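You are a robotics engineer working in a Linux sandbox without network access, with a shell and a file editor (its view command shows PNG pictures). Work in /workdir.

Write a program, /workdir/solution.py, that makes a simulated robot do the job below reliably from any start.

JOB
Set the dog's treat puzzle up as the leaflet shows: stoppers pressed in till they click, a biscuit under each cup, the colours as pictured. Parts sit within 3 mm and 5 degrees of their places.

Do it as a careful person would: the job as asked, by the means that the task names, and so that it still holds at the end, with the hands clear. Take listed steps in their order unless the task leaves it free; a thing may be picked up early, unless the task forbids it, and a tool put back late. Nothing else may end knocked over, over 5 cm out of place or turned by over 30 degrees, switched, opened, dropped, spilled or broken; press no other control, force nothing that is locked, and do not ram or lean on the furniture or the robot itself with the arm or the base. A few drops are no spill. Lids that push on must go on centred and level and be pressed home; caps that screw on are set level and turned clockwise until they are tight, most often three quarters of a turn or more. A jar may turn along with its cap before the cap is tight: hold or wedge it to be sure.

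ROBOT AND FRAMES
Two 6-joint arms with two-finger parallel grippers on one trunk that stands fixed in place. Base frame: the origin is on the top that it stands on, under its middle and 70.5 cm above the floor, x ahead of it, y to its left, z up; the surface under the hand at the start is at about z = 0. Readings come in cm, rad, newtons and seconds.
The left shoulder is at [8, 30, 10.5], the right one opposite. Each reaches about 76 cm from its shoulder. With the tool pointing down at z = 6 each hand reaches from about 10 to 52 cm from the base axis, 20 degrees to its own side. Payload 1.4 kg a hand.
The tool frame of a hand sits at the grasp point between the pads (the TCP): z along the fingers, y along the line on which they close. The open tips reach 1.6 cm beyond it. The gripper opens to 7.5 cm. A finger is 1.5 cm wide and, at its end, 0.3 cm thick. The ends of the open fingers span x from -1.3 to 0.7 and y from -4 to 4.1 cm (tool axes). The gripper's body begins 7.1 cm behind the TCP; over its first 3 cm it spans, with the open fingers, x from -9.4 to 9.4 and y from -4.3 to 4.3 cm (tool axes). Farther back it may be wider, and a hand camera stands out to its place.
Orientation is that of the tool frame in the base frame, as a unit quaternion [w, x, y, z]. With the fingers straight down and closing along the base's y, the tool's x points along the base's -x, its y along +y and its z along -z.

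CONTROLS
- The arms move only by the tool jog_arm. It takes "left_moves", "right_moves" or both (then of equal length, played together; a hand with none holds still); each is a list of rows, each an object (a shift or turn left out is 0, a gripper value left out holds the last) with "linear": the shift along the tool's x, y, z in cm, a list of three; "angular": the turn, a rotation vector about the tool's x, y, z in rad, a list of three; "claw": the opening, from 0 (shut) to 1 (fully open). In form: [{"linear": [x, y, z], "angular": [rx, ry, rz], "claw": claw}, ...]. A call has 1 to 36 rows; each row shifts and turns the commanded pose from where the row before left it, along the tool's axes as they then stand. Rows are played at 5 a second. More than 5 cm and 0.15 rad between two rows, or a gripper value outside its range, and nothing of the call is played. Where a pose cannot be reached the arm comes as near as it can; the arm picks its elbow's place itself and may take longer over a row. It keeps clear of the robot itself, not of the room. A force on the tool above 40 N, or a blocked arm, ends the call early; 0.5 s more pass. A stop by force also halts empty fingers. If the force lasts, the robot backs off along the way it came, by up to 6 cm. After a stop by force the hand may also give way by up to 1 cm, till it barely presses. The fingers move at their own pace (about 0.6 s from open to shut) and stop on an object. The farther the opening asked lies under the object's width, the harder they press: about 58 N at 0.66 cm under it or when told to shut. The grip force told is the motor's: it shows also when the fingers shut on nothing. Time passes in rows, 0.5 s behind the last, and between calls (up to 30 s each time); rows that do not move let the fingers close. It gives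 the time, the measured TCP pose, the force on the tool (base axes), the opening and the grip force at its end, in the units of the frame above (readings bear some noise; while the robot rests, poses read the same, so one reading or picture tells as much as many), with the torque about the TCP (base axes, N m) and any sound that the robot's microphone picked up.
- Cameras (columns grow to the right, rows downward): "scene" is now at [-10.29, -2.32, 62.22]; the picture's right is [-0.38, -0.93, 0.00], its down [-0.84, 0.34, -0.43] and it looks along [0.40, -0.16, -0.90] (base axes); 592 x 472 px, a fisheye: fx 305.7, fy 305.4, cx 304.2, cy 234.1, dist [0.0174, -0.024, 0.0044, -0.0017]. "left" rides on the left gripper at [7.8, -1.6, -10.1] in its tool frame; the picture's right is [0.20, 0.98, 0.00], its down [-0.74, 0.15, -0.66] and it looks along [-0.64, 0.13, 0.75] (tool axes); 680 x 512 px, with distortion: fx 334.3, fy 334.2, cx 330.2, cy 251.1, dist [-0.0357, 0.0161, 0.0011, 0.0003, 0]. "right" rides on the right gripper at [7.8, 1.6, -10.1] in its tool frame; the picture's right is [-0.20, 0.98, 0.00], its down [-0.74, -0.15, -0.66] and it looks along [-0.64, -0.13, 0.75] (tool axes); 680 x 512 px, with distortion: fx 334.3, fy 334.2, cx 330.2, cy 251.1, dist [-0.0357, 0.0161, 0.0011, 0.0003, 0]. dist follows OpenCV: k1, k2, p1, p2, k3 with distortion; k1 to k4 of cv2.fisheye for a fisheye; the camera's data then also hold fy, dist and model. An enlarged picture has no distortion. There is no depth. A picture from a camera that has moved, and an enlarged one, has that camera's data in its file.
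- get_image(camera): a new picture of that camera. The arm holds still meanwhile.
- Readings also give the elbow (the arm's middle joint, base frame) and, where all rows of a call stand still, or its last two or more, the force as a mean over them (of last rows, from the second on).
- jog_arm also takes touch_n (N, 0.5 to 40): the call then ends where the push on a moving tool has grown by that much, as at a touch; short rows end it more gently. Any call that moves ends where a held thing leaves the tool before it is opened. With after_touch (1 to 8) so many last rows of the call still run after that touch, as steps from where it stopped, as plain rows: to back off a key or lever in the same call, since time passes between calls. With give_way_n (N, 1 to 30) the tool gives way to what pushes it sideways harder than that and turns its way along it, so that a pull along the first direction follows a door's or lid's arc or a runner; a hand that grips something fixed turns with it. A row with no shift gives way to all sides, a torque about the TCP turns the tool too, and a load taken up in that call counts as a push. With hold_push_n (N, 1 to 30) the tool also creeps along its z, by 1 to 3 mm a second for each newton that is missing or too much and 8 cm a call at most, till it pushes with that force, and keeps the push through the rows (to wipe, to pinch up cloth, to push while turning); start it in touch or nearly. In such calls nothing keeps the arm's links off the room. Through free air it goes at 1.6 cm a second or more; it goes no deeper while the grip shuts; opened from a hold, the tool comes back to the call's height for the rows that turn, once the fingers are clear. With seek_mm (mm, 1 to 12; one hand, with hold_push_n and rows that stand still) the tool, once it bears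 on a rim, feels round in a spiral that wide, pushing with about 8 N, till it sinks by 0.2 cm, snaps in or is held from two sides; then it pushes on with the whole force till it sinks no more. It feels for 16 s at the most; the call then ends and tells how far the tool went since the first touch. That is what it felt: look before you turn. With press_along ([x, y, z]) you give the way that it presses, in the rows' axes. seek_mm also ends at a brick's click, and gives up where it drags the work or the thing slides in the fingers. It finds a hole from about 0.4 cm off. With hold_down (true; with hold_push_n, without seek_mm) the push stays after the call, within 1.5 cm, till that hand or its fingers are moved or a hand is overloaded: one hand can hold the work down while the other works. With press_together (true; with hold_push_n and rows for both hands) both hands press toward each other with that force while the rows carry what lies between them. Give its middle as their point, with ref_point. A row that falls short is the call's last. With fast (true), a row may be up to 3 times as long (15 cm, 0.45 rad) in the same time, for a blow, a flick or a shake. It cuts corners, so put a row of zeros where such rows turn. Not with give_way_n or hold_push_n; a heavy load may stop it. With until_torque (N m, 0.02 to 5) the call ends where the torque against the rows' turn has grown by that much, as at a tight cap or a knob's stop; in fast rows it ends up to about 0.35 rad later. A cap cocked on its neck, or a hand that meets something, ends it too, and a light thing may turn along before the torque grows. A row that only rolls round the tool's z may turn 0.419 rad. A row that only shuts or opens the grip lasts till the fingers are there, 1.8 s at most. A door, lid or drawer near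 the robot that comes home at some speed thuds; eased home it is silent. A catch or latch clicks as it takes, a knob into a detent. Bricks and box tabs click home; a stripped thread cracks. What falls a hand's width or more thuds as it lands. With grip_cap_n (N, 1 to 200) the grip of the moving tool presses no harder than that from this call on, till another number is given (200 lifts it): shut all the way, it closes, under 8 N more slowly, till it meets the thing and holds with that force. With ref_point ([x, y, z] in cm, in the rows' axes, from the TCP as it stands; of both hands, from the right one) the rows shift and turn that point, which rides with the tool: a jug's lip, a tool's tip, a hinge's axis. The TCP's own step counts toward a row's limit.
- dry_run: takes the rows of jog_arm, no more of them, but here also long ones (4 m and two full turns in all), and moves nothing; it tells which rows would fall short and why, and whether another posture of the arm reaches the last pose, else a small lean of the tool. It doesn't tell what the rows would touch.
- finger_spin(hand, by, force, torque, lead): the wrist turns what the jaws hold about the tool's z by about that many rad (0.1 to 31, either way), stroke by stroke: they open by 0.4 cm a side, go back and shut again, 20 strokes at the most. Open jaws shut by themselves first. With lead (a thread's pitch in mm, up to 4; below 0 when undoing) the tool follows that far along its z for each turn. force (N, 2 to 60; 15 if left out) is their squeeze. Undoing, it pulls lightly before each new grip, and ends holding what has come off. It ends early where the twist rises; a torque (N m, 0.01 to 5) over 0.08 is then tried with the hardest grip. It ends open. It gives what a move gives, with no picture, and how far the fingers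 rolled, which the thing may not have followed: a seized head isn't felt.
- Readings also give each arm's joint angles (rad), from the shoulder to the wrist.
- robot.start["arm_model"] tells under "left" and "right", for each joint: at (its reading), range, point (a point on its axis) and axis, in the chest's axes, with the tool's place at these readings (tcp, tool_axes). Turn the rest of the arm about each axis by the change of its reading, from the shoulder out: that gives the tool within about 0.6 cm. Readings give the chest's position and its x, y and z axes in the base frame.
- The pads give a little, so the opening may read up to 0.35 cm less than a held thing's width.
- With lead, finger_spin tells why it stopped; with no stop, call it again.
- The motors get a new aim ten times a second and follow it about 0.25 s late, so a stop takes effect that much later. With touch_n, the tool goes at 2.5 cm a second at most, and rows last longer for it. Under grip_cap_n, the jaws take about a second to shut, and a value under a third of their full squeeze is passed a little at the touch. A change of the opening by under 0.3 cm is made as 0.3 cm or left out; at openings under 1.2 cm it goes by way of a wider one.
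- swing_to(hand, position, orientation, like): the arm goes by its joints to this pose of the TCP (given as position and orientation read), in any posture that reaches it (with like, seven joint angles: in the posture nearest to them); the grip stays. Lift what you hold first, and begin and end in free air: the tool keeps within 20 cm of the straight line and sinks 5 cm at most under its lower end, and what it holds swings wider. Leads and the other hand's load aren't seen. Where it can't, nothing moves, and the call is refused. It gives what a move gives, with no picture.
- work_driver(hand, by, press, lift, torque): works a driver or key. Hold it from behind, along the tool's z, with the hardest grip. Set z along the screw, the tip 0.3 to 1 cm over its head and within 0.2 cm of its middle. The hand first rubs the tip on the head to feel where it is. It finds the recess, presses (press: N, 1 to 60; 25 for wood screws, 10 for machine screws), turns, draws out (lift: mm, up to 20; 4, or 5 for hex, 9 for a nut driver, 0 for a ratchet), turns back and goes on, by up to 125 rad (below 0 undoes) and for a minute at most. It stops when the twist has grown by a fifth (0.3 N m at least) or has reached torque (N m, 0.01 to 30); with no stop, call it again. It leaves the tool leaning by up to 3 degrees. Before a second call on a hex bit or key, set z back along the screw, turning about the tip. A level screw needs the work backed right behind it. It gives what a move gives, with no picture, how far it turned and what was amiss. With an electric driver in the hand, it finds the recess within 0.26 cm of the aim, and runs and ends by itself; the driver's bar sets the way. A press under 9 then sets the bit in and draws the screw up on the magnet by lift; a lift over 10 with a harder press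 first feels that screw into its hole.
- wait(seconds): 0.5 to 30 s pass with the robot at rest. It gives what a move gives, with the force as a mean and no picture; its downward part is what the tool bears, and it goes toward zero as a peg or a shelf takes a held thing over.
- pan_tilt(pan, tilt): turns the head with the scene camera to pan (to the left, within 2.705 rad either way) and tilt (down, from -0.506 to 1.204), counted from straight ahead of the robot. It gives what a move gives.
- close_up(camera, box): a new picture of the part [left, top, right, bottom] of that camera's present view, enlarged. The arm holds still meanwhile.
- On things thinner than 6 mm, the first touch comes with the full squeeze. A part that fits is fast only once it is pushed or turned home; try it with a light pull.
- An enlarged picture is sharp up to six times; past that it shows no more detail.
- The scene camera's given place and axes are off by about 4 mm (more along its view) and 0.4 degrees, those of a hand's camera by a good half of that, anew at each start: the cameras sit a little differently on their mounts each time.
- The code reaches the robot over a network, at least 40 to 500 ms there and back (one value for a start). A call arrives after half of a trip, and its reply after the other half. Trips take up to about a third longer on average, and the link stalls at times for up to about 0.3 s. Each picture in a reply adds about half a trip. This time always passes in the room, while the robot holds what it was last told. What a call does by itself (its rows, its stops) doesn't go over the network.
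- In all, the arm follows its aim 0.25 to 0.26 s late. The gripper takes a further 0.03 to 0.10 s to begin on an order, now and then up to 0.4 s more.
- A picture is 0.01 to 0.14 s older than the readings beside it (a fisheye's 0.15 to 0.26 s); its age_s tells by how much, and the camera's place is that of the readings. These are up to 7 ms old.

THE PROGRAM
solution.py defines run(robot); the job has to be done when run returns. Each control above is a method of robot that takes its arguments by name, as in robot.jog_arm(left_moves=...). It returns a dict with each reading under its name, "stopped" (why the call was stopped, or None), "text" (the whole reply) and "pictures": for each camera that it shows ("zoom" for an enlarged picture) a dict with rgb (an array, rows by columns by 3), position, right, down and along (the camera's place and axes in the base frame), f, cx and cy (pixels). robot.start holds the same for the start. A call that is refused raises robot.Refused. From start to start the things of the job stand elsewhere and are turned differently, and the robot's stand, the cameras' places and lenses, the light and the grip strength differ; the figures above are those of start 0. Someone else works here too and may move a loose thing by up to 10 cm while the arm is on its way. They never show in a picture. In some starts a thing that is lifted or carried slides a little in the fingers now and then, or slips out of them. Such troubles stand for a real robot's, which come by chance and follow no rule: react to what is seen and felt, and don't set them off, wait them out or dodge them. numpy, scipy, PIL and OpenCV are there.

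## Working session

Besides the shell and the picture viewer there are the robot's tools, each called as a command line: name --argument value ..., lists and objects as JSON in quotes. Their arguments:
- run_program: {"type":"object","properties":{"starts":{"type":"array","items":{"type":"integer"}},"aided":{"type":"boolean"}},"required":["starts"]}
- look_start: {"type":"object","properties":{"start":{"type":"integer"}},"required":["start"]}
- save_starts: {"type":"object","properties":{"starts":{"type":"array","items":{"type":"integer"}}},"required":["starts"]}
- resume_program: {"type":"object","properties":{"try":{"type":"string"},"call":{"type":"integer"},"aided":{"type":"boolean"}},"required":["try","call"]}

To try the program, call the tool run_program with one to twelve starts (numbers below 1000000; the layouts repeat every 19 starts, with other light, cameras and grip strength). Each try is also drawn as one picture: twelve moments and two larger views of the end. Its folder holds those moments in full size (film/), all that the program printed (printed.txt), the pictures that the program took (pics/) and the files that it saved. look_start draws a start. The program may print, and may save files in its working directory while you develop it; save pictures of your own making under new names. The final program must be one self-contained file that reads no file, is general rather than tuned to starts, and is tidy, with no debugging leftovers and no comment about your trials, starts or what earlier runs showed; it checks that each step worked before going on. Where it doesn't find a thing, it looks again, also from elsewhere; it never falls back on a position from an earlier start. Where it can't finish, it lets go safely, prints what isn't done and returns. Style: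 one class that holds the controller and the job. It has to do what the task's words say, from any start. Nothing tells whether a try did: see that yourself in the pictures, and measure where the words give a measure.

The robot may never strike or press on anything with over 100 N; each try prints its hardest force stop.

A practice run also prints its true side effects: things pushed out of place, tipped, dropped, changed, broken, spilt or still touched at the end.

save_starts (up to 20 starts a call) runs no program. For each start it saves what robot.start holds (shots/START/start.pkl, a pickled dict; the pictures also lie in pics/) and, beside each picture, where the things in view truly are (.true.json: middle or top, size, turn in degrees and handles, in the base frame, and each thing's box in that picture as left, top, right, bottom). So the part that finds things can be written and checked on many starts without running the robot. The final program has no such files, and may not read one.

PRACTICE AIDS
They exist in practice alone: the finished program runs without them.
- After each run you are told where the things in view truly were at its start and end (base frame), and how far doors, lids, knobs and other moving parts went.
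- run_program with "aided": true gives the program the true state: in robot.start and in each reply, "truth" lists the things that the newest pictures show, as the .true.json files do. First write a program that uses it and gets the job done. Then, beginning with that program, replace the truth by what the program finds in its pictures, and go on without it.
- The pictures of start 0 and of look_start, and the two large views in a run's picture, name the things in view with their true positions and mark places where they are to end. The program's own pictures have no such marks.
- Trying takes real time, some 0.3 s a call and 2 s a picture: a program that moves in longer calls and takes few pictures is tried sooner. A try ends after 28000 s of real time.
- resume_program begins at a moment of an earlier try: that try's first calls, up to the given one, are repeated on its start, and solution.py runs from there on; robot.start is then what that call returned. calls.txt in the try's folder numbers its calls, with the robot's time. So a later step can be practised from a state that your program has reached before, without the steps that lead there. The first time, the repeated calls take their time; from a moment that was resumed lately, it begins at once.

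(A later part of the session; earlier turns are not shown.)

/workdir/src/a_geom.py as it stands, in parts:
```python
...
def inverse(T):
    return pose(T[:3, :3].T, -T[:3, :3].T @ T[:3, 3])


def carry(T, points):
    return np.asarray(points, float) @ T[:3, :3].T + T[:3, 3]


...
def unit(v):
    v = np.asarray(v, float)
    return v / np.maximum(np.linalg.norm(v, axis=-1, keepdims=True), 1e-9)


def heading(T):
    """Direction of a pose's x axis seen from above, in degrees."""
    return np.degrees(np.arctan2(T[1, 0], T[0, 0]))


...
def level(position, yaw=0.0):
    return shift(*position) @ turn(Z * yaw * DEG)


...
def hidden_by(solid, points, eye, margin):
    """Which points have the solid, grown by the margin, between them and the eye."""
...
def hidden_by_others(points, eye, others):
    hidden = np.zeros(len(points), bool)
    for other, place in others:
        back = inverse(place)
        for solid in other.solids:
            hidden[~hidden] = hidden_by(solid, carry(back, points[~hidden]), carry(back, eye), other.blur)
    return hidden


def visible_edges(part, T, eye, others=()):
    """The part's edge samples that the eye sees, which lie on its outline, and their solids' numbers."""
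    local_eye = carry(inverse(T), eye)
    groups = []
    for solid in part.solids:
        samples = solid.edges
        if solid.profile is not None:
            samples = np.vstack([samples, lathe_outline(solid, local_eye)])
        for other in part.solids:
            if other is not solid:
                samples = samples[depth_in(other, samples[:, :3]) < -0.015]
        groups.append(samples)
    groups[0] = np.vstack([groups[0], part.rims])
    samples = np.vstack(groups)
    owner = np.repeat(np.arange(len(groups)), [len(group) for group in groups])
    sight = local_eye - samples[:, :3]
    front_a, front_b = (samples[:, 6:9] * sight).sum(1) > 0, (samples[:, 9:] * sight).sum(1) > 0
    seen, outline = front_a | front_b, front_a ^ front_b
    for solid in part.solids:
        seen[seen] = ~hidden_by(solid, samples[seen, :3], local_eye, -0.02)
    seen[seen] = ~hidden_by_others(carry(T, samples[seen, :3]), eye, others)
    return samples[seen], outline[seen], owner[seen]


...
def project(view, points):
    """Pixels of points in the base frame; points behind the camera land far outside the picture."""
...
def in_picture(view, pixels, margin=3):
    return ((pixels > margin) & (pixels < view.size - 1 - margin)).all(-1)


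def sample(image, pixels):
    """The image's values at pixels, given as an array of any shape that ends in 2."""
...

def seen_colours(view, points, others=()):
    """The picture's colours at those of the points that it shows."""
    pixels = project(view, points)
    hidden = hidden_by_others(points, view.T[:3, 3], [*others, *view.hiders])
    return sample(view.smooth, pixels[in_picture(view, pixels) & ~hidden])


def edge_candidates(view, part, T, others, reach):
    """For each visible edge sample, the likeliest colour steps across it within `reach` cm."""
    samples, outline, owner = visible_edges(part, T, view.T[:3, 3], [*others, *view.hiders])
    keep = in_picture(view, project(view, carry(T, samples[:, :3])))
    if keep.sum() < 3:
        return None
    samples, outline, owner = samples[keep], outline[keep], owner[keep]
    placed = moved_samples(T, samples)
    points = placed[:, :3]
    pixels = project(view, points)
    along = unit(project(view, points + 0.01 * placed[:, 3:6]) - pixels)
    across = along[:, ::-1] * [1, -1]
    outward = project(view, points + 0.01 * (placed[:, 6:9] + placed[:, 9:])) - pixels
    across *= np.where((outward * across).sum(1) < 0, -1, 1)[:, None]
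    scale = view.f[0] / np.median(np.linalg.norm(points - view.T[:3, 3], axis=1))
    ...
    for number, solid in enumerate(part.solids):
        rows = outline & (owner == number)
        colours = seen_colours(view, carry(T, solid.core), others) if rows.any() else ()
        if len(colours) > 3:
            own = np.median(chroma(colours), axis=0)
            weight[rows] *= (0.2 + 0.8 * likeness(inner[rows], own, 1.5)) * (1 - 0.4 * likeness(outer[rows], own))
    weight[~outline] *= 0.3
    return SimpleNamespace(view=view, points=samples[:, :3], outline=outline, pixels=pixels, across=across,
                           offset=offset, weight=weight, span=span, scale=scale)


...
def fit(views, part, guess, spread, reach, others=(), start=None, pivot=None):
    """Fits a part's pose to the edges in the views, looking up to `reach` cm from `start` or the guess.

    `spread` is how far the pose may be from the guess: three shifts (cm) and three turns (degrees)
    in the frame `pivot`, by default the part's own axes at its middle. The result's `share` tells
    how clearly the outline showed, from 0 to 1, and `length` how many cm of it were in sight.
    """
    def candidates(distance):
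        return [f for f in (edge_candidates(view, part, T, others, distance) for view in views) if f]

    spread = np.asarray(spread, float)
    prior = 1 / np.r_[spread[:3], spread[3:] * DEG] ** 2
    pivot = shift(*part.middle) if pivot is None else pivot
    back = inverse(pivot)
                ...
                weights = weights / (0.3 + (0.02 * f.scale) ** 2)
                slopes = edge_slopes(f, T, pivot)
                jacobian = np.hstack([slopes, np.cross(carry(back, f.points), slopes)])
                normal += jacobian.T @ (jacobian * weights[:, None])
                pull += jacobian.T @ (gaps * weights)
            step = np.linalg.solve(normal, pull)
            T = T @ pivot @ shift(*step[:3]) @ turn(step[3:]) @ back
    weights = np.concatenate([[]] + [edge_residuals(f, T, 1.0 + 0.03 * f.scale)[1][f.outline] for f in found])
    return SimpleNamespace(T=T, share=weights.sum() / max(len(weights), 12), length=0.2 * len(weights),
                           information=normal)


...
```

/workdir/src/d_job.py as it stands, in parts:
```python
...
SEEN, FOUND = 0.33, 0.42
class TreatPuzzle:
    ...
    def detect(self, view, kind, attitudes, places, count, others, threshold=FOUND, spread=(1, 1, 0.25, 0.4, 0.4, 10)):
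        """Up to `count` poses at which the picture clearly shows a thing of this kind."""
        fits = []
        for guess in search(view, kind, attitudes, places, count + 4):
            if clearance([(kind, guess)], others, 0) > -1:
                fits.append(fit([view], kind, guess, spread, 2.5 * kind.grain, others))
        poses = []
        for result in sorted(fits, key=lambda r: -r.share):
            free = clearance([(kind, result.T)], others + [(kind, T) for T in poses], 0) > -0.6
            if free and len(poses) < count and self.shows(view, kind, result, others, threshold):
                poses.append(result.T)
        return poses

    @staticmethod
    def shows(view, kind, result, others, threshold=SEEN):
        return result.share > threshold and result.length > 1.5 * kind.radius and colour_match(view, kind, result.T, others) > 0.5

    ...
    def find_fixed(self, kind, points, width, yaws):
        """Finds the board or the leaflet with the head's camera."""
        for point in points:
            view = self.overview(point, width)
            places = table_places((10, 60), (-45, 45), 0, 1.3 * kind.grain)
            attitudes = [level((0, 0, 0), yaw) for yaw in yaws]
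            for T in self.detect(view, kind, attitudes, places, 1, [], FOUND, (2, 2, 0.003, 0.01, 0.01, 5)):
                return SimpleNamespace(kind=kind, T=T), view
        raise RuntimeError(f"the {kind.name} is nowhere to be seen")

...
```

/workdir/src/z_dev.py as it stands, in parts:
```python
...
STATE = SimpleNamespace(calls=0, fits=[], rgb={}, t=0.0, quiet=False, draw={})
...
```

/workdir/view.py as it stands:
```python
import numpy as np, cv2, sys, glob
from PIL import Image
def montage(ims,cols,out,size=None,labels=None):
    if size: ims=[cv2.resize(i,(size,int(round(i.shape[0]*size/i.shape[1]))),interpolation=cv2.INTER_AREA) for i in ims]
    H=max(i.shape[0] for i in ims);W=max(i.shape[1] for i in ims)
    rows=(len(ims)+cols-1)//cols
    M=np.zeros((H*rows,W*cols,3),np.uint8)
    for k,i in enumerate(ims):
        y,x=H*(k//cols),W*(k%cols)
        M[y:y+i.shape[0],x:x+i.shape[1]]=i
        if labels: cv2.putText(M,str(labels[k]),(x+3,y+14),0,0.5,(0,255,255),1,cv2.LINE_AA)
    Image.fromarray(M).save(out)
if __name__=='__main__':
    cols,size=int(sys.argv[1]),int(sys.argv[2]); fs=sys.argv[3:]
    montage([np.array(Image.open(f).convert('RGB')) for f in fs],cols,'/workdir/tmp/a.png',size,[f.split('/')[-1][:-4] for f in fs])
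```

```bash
            held, goal = self.measure(arm, seat, 0.4)
            if kind is STOPPER:
                self.press(arm)
                held, goal = self.measure(arm, seat, 0.4)
            error = difference(held, goal)
            if abs(error[2]) < 0.2 and np.hypot(error[0], error[1]) < 0.3:
                break
            self.bring(arm, goal, kind.entry + 1.0)
        else:
            raise RuntimeError(f"the {kind.name} does not go in")
        self.set_gap(arm, item.width + 0.8)
        arm.held = None
        self.placed.append(SimpleNamespace(kind=kind, seat=seat))
        self.move(arm, self.standoff(kind, goal, tool_at(arm)), 1.5)

    def press(self, arm):
        down = (-Z @ tool_at(arm)[:3, :3]).tolist()
        self.jog(arm, [{}] * 12, hold_push_n=28, press_along=down)

    def fit_in(self, kind, seat):
        items = [item for item in self.loose if item.kind is kind]
        item = min(items, key=lambda item: np.linalg.norm((item.T - self.board.T @ seat)[:2, 3]))
        self.put(self.take(item, seat), seat)

    def build(self):
        for arm in self.arms:
            self.rise(arm)
        for arm in self.arms:
            self.park(arm)
        self.board, _ = self.find_fixed(BOARD, [(28, -8, 0), (28, 12, 0), (28, -28, 0)], 50, range(-45, 46, 3))
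        cups = self.read_leaflet()
        self.survey(hands=False)
        for arm in self.arms:
            self.calibrate(arm)
        if self.missing():
            self.survey()
        steps = [(UPRIGHT, seat) for seat in MORTISES] + [(BOTTLE, seat) for seat in CRADLES]
        steps += [(STOPPER, seat @ MOUTH) for seat in CRADLES] + [(BISCUIT, seat) for seat in WELLS[::-1]]
        steps += list(zip(cups, WELLS))[::-1]
        for kind, seat in steps:
            self.fit_in(kind, seat)
        for arm in self.arms:
            self.park(arm)


def run(robot):
    TreatPuzzle(robot).build()
E
cat > src/z_dev.py <<'E'


# ======== development only
import pickle, time, traceback
from PIL import Image
np.set_printoptions(precision=2, suppress=True, linewidth=200)
LOG = open("log.txt", "w")
STATE = SimpleNamespace(calls=0, fits=[], rgb={}, t=0.0, quiet=False, draw={})


def log(*a):
    print(f"[{STATE.calls}]", *a, file=LOG, flush=True)


def D6(d):
    return np.r_[d[:3], np.degrees(d[3:])]


class Proxy:
    def __init__(self, robot):
        self._r, self.start, self.Refused = robot, robot.start, robot.Refused

    def __getattr__(self, name):
        def call(**kw):
            STATE.calls += 1
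            r = getattr(self._r, name)(**kw)
            if name == "jog_arm":
                h = "left" if "left_moves" in kw else "right"
                extra = [l for l in r["text"].split("\n") if not l.startswith(("left_", "right_", "time_s", "chest", "head", "left joints", "right joints"))]
                log("jog", h, len(kw[h + "_moves"]), {k: v for k, v in kw.items() if "moves" not in k and k != "press_along"}, "t", r["time_s"], "P", r[h + "_position"], "F", r[h + "_ft_force"], "gap", r[h + "_finger_gap"], r[h + "_gripper_force"], *extra)
            return r
        return call


_make_view, _fit = make_view, fit


def make_view(picture):
    v = _make_view(picture)
    v.n = STATE.calls
    v.pic = {k: x for k, x in picture.items() if k != "rgb"}
    return v


def fit(views, part, guess, spread, reach, others=(), start=None, pivot=None):
    r = _fit(views, part, guess, spread, reach, others, start, pivot)
    name = getattr(part, "name", "fingers")
    if not STATE.quiet:
        log("  fit", name, "share %.2f len %.0f" % (r.share, r.length), "col %.2f" % (colour_match(views[0], part, r.T, others) if part.colours else 0), "at", r.T[:3, 3], "yaw %.1f tilt %.1f" % (heading(r.T), tilt(r.T)), "d", D6(difference(guess if start is None else start, r.T)))
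        for v in views:
            s, o, _ = visible_edges(part, r.T, v.T[:3, 3], [*others, *v.hiders])
            STATE.draw.setdefault(v.n, []).append((project(v, carry(r.T, s[:, :3])).astype(np.float32), o, r.share))
        STATE.fits.append(dict(views=[(v.n, v.T, [(float(h.solids[2].corners[:, 1].min() * 2), T) for h, T in v.hiders]) for v in views], part="frame" if part is FRAME else name, guess=guess, spread=spread, reach=reach, start=start, pivot=pivot, T=r.T, share=r.share,
                               others=[(getattr(k, "name", None), T) for k, T in others]))
    return r


class Dev(TreatPuzzle):
    def calibrate(self, arm):
        super().calibrate(arm)
        log("calibrated", arm.name, np.degrees(arm.offsets), (inverse(arm.read_mount) @ arm.mount)[:3, 3])

    def plan(self, item, seat):
        t = time.time()
        arm, grasp = super().plan(item, seat)
        T = item.T @ grasp.T
        log("PLAN", item.kind.name, item.T[:3, 3], arm.name, "yaw %.0f lean %.0f" % (wrap(heading(T) + 180), 180 - tilt(T)), "%.1fs" % (time.time() - t))
        return arm, grasp

    def measure(self, arm, seat, reach):
        held, goal = super().measure(arm, seat, reach)
        log("MEASURE", arm.held.kind.name, "off", D6(difference(goal, held)), "grip", D6(difference(arm.held.taken, arm.held.grip)))
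        return held, goal


def run(robot):
    t = time.time()
    try:
        Dev(Proxy(robot)).build()
    except Exception:
        log(traceback.format_exc())
        print(traceback.format_exc()[-600:])
    finally:
        print("calls", STATE.calls, "real %.0f s, cpu %.0f s" % (time.time() - t, time.process_time()))
        pickle.dump((STATE.fits, STATE.draw), open("fits.pkl", "wb"))
E
cat > build.sh <<'E'
#!/bin/sh
cd /workdir
cat src/a_geom.py src/b_parts.py src/c_arm.py src/d_job.py > tmp/core.py
if [ "$1" = final ]; then cp tmp/core.py solution.py; else cat tmp/core.py src/z_dev.py > solution.py; fi
python3 -m py_compile solution.py && wc -l solution.py; rm -rf __pycache__
E
chmod +x build.sh; ./build.sh
cat > show.py <<'E'
"""show.py run cols size n1 n2 ...  : pictures with the fits drawn in"""
import sys,glob,pickle,numpy as np,cv2
from PIL import Image
from view import montage
run=sorted(glob.glob(f'/workdir/runs/{sys.argv[1]}*'))[-1]
fits,draw=pickle.load(open(run+'/fits.pkl','rb'))
files={int(f.split('/')[-1].split('_')[0]):f for f in glob.glob(run+'/pics/*.png')}
ims=[];ns=[]
args=sys.argv[4:] or sorted(draw)
for a in args:
    n=int(str(a).split(':')[0]); box=[int(x) for x in str(a).split(':')[1].split(',')] if ':' in str(a) else None
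    k=files.get(n+int(__import__('os').environ.get('OFF',1)))
    im=np.array(Image.open(k).convert('RGB')); sc=1; x0=y0=0
    if box: x0,y0,x1,y1=box; sc=int(sys.argv[3])/(x1-x0); im=cv2.resize(im[y0:y1,x0:x1],None,fx=sc,fy=sc,interpolation=cv2.INTER_CUBIC)
    for px,o,s in draw.get(n,[]):
        if s<float(__import__('os').environ.get('MIN',0)): continue
        for u,kk in zip((px-[x0,y0]+.5)*sc-.5,o):
            if abs(u).max()<3000: cv2.circle(im,(int(round(u[0]*16)),int(round(u[1]*16))),11,((0,255,0) if s>.42 else (255,0,255)) if kk else (0,90,255),-1,cv2.LINE_AA,4)
    ims.append(im);ns.append(n)
montage(ims,int(sys.argv[2]),'/workdir/tmp/a.png',int(sys.argv[3]),ns)
E
```

```text
1203 solution.py
```

run_program --starts '[0]'

```text
start 0: the program ran to its end; ended at 28 s after 12 calls; force stops 0; side effects: none; picture: runs/011_start0/film.png
truly, at the start (base frame, cm): puzzle board middle [29.7, -8.5, 1.2], turned -82.0 degrees; puzzle upright middle [36.0, -34.5, 7.6], turned -91.0 degrees; puzzle upright middle [35.9, -42.0, 7.6], turned -91.0 degrees; puzzle upright middle [35.8, -49.5, 7.6], turned -91.0 degrees; treat bottle middle [26.0, -35.7, 4.7], turned -91.0 degrees; treat bottle middle [25.9, -48.1, 4.7], turned -91.0 degrees; dog biscuit middle [23.2, 35.0, 1.3], turned -84.0 degrees; hiding cup middle [35.5, 27.2, 3.3], turned -84.0 degrees; dog biscuit middle [23.8, 28.8, 1.3], turned -84.0 degrees; hiding cup middle [36.3, 18.9, 3.3], turned -84.0 degrees; dog biscuit middle [24.4, 22.7, 1.3], turned -84.0 degrees; hiding cup middle [34.7, 35.5, 3.3], turned -84.0 degrees; bottle stopper middle [23.5, 14.9, 1.4], turned -84.0 degrees; bottle stopper middle [30.9, 13.2, 1.4], turned -84.0 degrees; treat tray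 middle [29.8, 24.1, 0.6], turned -84.0 degrees; treat puzzle leaflet middle [53.7, 18.8, 13.3], turned -90.0 degrees
truly, at the end (base frame, cm): puzzle board middle [29.7, -8.5, 1.2], turned -82.0 degrees; puzzle upright middle [36.0, -34.5, 7.6], turned -91.0 degrees; puzzle upright middle [35.9, -42.0, 7.6], turned -91.0 degrees; puzzle upright middle [35.8, -49.5, 7.6], turned -91.0 degrees; treat bottle middle [26.0, -35.7, 4.7], turned -91.0 degrees; treat bottle middle [25.9, -48.1, 4.7], turned -91.0 degrees; dog biscuit middle [23.2, 35.0, 1.3], turned -84.0 degrees; hiding cup middle [35.5, 27.2, 3.3], turned -84.0 degrees; dog biscuit middle [23.8, 28.8, 1.3], turned -84.0 degrees; hiding cup middle [36.3, 18.9, 3.3], turned -84.0 degrees; dog biscuit middle [24.4, 22.7, 1.3], turned -84.0 degrees; hiding cup middle [34.7, 35.5, 3.3], turned -84.0 degrees; bottle stopper middle [23.5, 14.9, 1.4], turned -84.0 degrees; bottle stopper middle [30.9, 13.2, 1.4], turned -84.0 degrees; upright tray middle [30.7, -42.0, 1.0], turned -91.0 degrees; coffee mill middle [29.0, -72.0, 8.3], turned -90.0 degrees
.py", line 1197, in run
    Dev(Proxy(robot)).build()
    ~~~~~~~~~~~~~~~~~~~~~~~^^
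  File "solution.py", line 1102, in build
    cups = self.read_leaflet()
  File "solution.py", line 859, in read_leaflet
    self.leaflet, view = self.find_fixed(LEAFLET, [(50, 15, 10), (50, -10, 10), (45, 30, 10)], 62, range(-30, 31, 3))
                         ~~~~~~~~~~~~~~~^^^^^^^^^^^^^^^^^^^^^^^^^^^^^^^^^^^^^^^^^^^^^^^^^^^^^^^^^^^^^^^^^^^^^^^^^^^^^
  File "solution.py", line 855, in find_fixed
    raise RuntimeError(f"the {kind.name} is nowhere to be seen")
RuntimeError: the leaflet is nowhere to be seen

calls 12 real 30 s, cpu 7 s
```

```bash
cd /workdir && cat runs/011_start0/log.txt | cut -c1-220; ls runs/011_start0/pics | grep png; OFF=0 python3 show.py 011 4 500
```

```text
[1] jog left 7 {} t 2.2 P [40.53, 29.47, 21.57] F [1.4, 0.6, 1.8] gap 7.5 0.1
[2] jog right 7 {} t 4.3 P [40.36, -29.59, 21.41] F [-0.9, 0.5, -1.5] gap 7.5 0.1
[3] jog left 25 {} t 10.0 P [13.86, 51.72, 22.02] F [0.3, 0.4, 0.6] gap 7.5 0.1
[4] jog right 25 {} t 15.7 P [13.88, -51.64, 22.06] F [0.2, 0.2, -0.3] gap 7.5 0.1
[6]   fit board share 0.50 len 123 col 0.99 at [29.92 -9.12 -0.  ] yaw 7.9 tilt 0.0 d [-0.23  0.13 -0.    0.    0.01 -1.12]
[6]   fit board share 0.29 len 122 col 0.98 at [ 31.05 -17.3   -0.  ] yaw 7.8 tilt 0.0 d [-0.4  -0.25 -0.   -0.    0.   -1.17]
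[6]   fit board share 0.31 len 123 col 0.99 at [28.78 -0.91 -0.  ] yaw 7.9 tilt 0.0 d [-0.07 -0.11 -0.    0.    0.   -1.13]
[6]   fit board share 0.15 len 123 col 0.99 at [28.84 -8.61 -0.  ] yaw 1.2 tilt 0.0 d [ 0.64 -0.01 -0.    0.   -0.    1.24]
[6]   fit board share 0.10 len 123 col 0.99 at [32.28 -9.8   0.  ] yaw 22.7 tilt 0.0 d [ 0.18  0.1   0.   -0.   -0.   -1.33]
[8]   fit leaflet share 0.71 len 36 col 0.95 at [45.14 18.19  0.  ] yaw 0.6 tilt 0.0 d [-0.22 -0.25  0.    0.    0.    0.65]
[8]   fit leaflet share 0.71 len 36 col 0.95 at [45.14 18.19  0.  ] yaw 0.6 tilt 0.0 d [-2.3   0.79  0.    0.    0.   -5.35]
[8]   fit leaflet share 0.71 len 36 col 0.95 at [45.14 18.19  0.  ] yaw 0.6 tilt 0.0 d [-0.22 -2.33  0.    0.    0.    0.65]
[8]   fit leaflet share 0.45 len 36 col 0.95 at [45.1  23.08  0.  ] yaw 0.6 tilt 0.0 d [-0.26 -0.56  0.   -0.    0.    0.6 ]
[8]   fit leaflet share 0.14 len 40 col 0.95 at [42.86 20.21 -0.  ] yaw -8.7 tilt 0.0 d [-0.42 -0.31 -0.   -0.   -0.    0.27]
[10]   fit leaflet share 0.79 len 20 col 0.93 at [44.76 17.94  0.  ] yaw 0.6 tilt 0.0 d [-0.6   0.54  0.   -0.    0.    0.65]
[10]   fit leaflet share 0.37 len 36 col 0.72 at [44.98 -3.16  0.  ] yaw 0.6 tilt 0.0 d [ 0.66 -0.8   0.    0.    0.    0.56]
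[10]   fit leaflet share 0.79 len 20 col 0.93 at [44.76 17.94  0.  ] yaw 0.6 tilt 0.0 d [ 1.48  0.54  0.   -0.    0.   -5.35]
[10]   fit leaflet share 0.16 len 36 col 0.59 at [46.58 -3.22  0.  ] yaw 6.3 tilt 0.0 d [ 0.18 -0.86  0.   -0.    0.    0.34]
[10]   fit leaflet share 0.45 len 26 col 0.93 at [44.89  6.53  0.  ] yaw 0.6 tilt 0.0 d [-0.47  0.57  0.   -0.    0.    0.62]
[12]   fit leaflet share 0.77 len 24 col 0.95 at [45.31 18.56  0.  ] yaw 0.4 tilt 0.0 d [-0.05 -0.92  0.    0.    0.    3.4 ]
[12]   fit leaflet share 0.77 len 24 col 0.95 at [45.31 18.56  0.  ] yaw 0.4 tilt 0.0 d [-0.05 -3.    0.    0.    0.    3.4 ]
[12]   fit leaflet share 0.49 len 27 col 0.95 at [45.26 23.79  0.  ] yaw 0.5 tilt 0.0 d [-0.1   0.15  0.    0.    0.    0.47]
[12]   fit leaflet share 0.40 len 35 col 0.95 at [45.2  29.21  0.  ] yaw 0.6 tilt 0.0 d [-0.16  0.37  0.   -0.    0.    0.6 ]
[12]   fit leaflet share 0.77 len 24 col 0.95 at [45.31 18.56  0.  ] yaw 0.4 tilt 0.0 d [-0.05  2.2   0.    0.    0.   -2.6 ]
[12] Traceback (most recent call last):
  File "solution.py", line 1197, in run
    Dev(Proxy(robot)).build()
    ~~~~~~~~~~~~~~~~~~~~~~~^^
  File "solution.py", line 1102, in build
    cups = self.read_leaflet()
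  File "solution.py", line 859, in read_leaflet
    self.leaflet, view = self.find_fixed(LEAFLET, [(50, 15, 10), (50, -10, 10), (45, 30, 10)], 62, range(-30, 31, 3))
                         ~~~~~~~~~~~~~~~^^^^^^^^^^^^^^^^^^^^^^^^^^^^^^^^^^^^^^^^^^^^^^^^^^^^^^^^^^^^^^^^^^^^^^^^^^^^^
  File "solution.py", line 855, in find_fixed
    raise RuntimeError(f"the {kind.name} is nowhere to be seen")
RuntimeError: the leaflet is nowhere to be seen

000_left.png
000_right.png
000_scene.png
008_zoom.png
011_zoom.png
013_zoom.png
016_zoom.pngTraceback (most recent call last):
    fp.seek(0)
    ^^^^^^^
AttributeError: 'NoneType' object has no attribute 'seek'

During handling of the above exception, another exception occurred:

Traceback (most recent call last):
  File "/workdir/show.py", line 13, in <module>
    im=np.array(Image.open(k).convert('RGB')); sc=1; x0=y0=0
                ~~~~~~~~~~^^^
AttributeError: 'NoneType' object has no attribute 'read'
```

View /workdir/tmp/a.png

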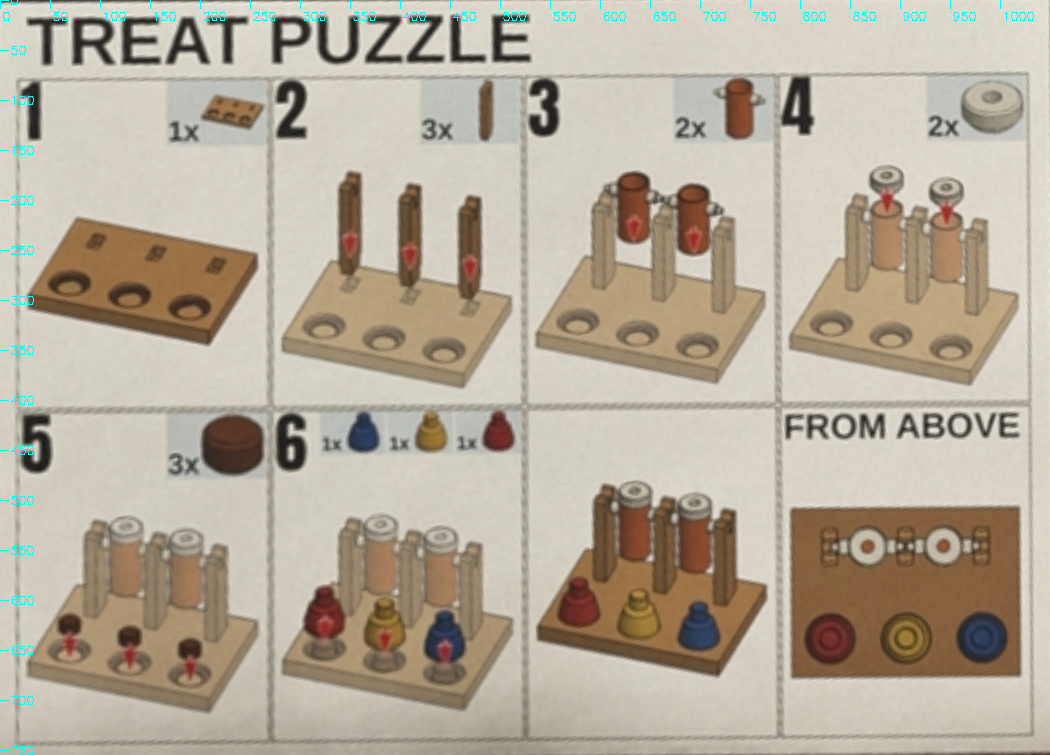

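```bash
cd /workdir && python3 - <<'E'
def sub(f,*pairs):
    s=open(f).read()
    for a,b in pairs:
        assert a in s,(f,a)
        s=s.replace(a,b)
    open(f,'w').write(s)
open('/workdir/ed.py','w').write('''def sub(f,*pairs):
    f='/workdir/'+f; s=open(f).read()
    for a,b in pairs:
        assert a in s,(f,a)
        s=s.replace(a,b)
    open(f,'w').write(s)
def cut(f,a,b,new):
    f='/workdir/'+f; s=open(f).read(); i=s.index(a); j=s.index(b,i+1) if b else len(s)
    open(f,'w').write(s[:i]+new+s[j:])
''')
sub('src/a_geom.py',
('def visible_edges(part, T, eye, others=()):','def visible_edges(part, T, eye):'),
('    seen[seen] = ~hidden_by_others(carry(T, samples[seen, :3]), eye, others)\n',''),
('''def seen_colours(view, points, others=()):
    """The picture's colours at those of the points that it shows."""
    pixels = project(view, points)
    hidden = hidden_by_others(points, view.T[:3, 3], [*others, *view.hiders])
    return sample(view.smooth, pixels[in_picture(view, pixels) & ~hidden])
''','''def in_sight(view, points, others):
    hidden = hidden_by_others(points, view.T[:3, 3], [*others, *view.hiders])
    return in_picture(view, project(view, points)) & ~hidden


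def seen_colours(view, points, others=()):
    """The picture's colours at those of the points that it shows."""
    return sample(view.smooth, project(view, points[in_sight(view, points, others)]))
'''),
('''visible_edges(part, T, view.T[:3, 3], [*others, *view.hiders])
    keep = in_picture(view, project(view, carry(T, samples[:, :3])))
    if keep.sum() < 3:
        return None
''','''visible_edges(part, T, view.T[:3, 3])
    keep = in_sight(view, carry(T, samples[:, :3]), others)
    if (keep & outline).sum() < 3:
        return None
    sight = keep[outline].mean()
'''),
("offset=offset, weight=weight, span=span, scale=scale)","offset=offset, weight=weight, span=span, scale=scale, sight=sight)"),
("length=0.2 * len(weights),\n                           information=normal)","sight=sum(f.sight for f in found),\n                           information=normal)"),
("and `length` how many cm of it were in sight","and `sight` how much of it was in sight"),
('''    hidden = np.zeros(len(points), bool)
    for other, place in others:
        back = inverse(place)
        for solid in other.solids:
            hidden[~hidden] = hidden_by(solid, carry(back, points[~hidden]), carry(back, eye), other.blur)
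    return hidden''','''    hidden, rays = np.zeros(len(points), bool), unit(points - eye)
    for other, place in others:
        back = inverse(place)
        near = np.linalg.norm(np.cross(rays, carry(place, other.middle) - eye), axis=1) < other.radius + other.blur
        for solid in other.solids if near.any() else ():
            hidden[near] |= hidden_by(solid, carry(back, points[near]), carry(back, eye), other.blur)
    return hidden'''))
sub('src/d_job.py',("result.length > 1.5 * kind.radius","result.sight > least"),("others, threshold=SEEN):","others, threshold=SEEN, least=0.1):"),
("self.shows(view, kind, result, others, threshold):\n                poses","self.shows(view, kind, result, others, threshold, 0.5):\n                poses"),
('''[], FOUND, (2, 2, 0.003, 0.01, 0.01, 5)):
                return SimpleNamespace(kind=kind, T=T), view''','''[], FOUND, (2, 2, 0.4, 0.3, 0.3, 5)):
                item = SimpleNamespace(kind=kind, T=level((*T[:2, 3], 0), heading(T)))
                view.T = item.T @ inverse(T) @ view.T
                return item, view'''))
sub('src/z_dev.py',('len %.0f" % (r.share, r.length)','sight %.2f" % (r.share, r.sight)'),
("s, o, _ = visible_edges(part, r.T, v.T[:3, 3], [*others, *v.hiders])","s, o, _ = visible_edges(part, r.T, v.T[:3, 3])\n            k = in_sight(v, carry(r.T, s[:, :3]), others); s, o = s[k], o[k]"),
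('''            if name == "jog_arm":''','''            if r.get("pictures"):
                STATE.pics.append(STATE.calls)
            if name == "jog_arm":'''),("quiet=False,","quiet=False, pics=[],"),("(STATE.fits, STATE.draw)","(STATE.fits, STATE.draw, STATE.pics)"))
sub('show.py',("fits,draw=","fits,draw,pics="),("files={int(f.split('/')[-1].split('_')[0]):f for f in glob.glob(run+'/pics/*.png')}","files=dict(zip(pics,sorted((f for f in glob.glob(run+'/pics/*.png') if '/000_' not in f),key=lambda f:int(f.split('/')[-1].split('_')[0]))))"),("files.get(n+int(__import__('os').environ.get('OFF',1)))","files[n]"))
E
./build.sh
```

```text
1212 solution.py
```

run_program --starts '[0]'

```text
start 0: the program ran to its end; ended at 244 s after 126 calls; force stops 0; side effects: tp upright2 is still touched; picture: runs/012_start0/film.png
truly, at the start (base frame, cm): puzzle board middle [29.7, -8.5, 1.2], turned -82.0 degrees; puzzle upright middle [36.0, -34.5, 7.6], turned -91.0 degrees; puzzle upright middle [35.9, -42.0, 7.6], turned -91.0 degrees; puzzle upright middle [35.8, -49.5, 7.6], turned -91.0 degrees; treat bottle middle [26.0, -35.7, 4.7], turned -91.0 degrees; treat bottle middle [25.9, -48.1, 4.7], turned -91.0 degrees; dog biscuit middle [23.2, 35.0, 1.3], turned -84.0 degrees; hiding cup middle [35.5, 27.2, 3.3], turned -84.0 degrees; dog biscuit middle [23.8, 28.8, 1.3], turned -84.0 degrees; hiding cup middle [36.3, 18.9, 3.3], turned -84.0 degrees; dog biscuit middle [24.4, 22.7, 1.3], turned -84.0 degrees; hiding cup middle [34.7, 35.5, 3.3], turned -84.0 degrees; bottle stopper middle [23.5, 14.9, 1.4], turned -84.0 degrees; bottle stopper middle [30.9, 13.2, 1.4], turned -84.0 degrees; treat tray middle [29.8, 24.1, 0.6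], turned -84.0 degrees; treat puzzle leaflet middle [53.7, 18.8, 13.3], turned -90.0 degrees
truly, at the end (base frame, cm): puzzle board middle [29.7, -8.5, 1.2], turned -82.0 degrees; puzzle upright middle [33.6, 0.4, 8.0], turned -82.0 degrees; puzzle upright middle [34.7, -7.8, 8.0], turned -82.0 degrees; puzzle upright middle [35.8, -15.9, 10.6], turned -82.0 degrees; treat bottle middle [26.0, -35.7, 4.7], turned -91.0 degrees; treat bottle middle [25.9, -48.1, 4.7], turned -91.0 degrees; dog biscuit middle [23.2, 35.0, 1.3], turned -84.0 degrees; hiding cup middle [35.5, 27.2, 3.3], turned -84.0 degrees; dog biscuit middle [23.8, 28.8, 1.3], turned -84.0 degrees; hiding cup middle [36.3, 18.9, 3.3], turned -84.0 degrees; dog biscuit middle [24.4, 22.7, 1.3], turned -84.0 degrees; hiding cup middle [34.7, 35.5, 3.3], turned -84.0 degrees; bottle stopper middle [23.5, 14.9, 1.4], turned -84.0 degrees; bottle stopper middle [30.9, 13.2, 1.4], turned -84.0 degrees; upright tray middle [30.7, -42.0, 1.0], turned -91.0 degrees; treat tray middle [29.8, 24.1, 0.6], turned -84.0 degrees
truly, parts that move: coffee mill drawer slides from 0 (shut) to 75 (open) mm: 0 at the start, 0 to 0 on the way, 0 at the end
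Traceback (most recent call last):
  File "solution.py", line 1206, in run
    Dev(Proxy(robot)).build()
    ~~~~~~~~~~~~~~~~~~~~~~~^^
  File "solution.py", line 1118, in build
    self.fit_in(kind, seat)
    ~~~~~~~~~~~^^^^^^^^^^^^
  File "solution.py", line 1100, in fit_in
    self.put(self.take(item, seat), seat)
    ~~~~~~~~^^^^^^^^^^^^^^^^^^^^^^^^^^^^^
  File "solution.py", line 1087, in put
    raise RuntimeError(f"the {kind.name} does not go in")
RuntimeError: the upright does not go in

calls 126 real 304 s, cpu 56 s
```

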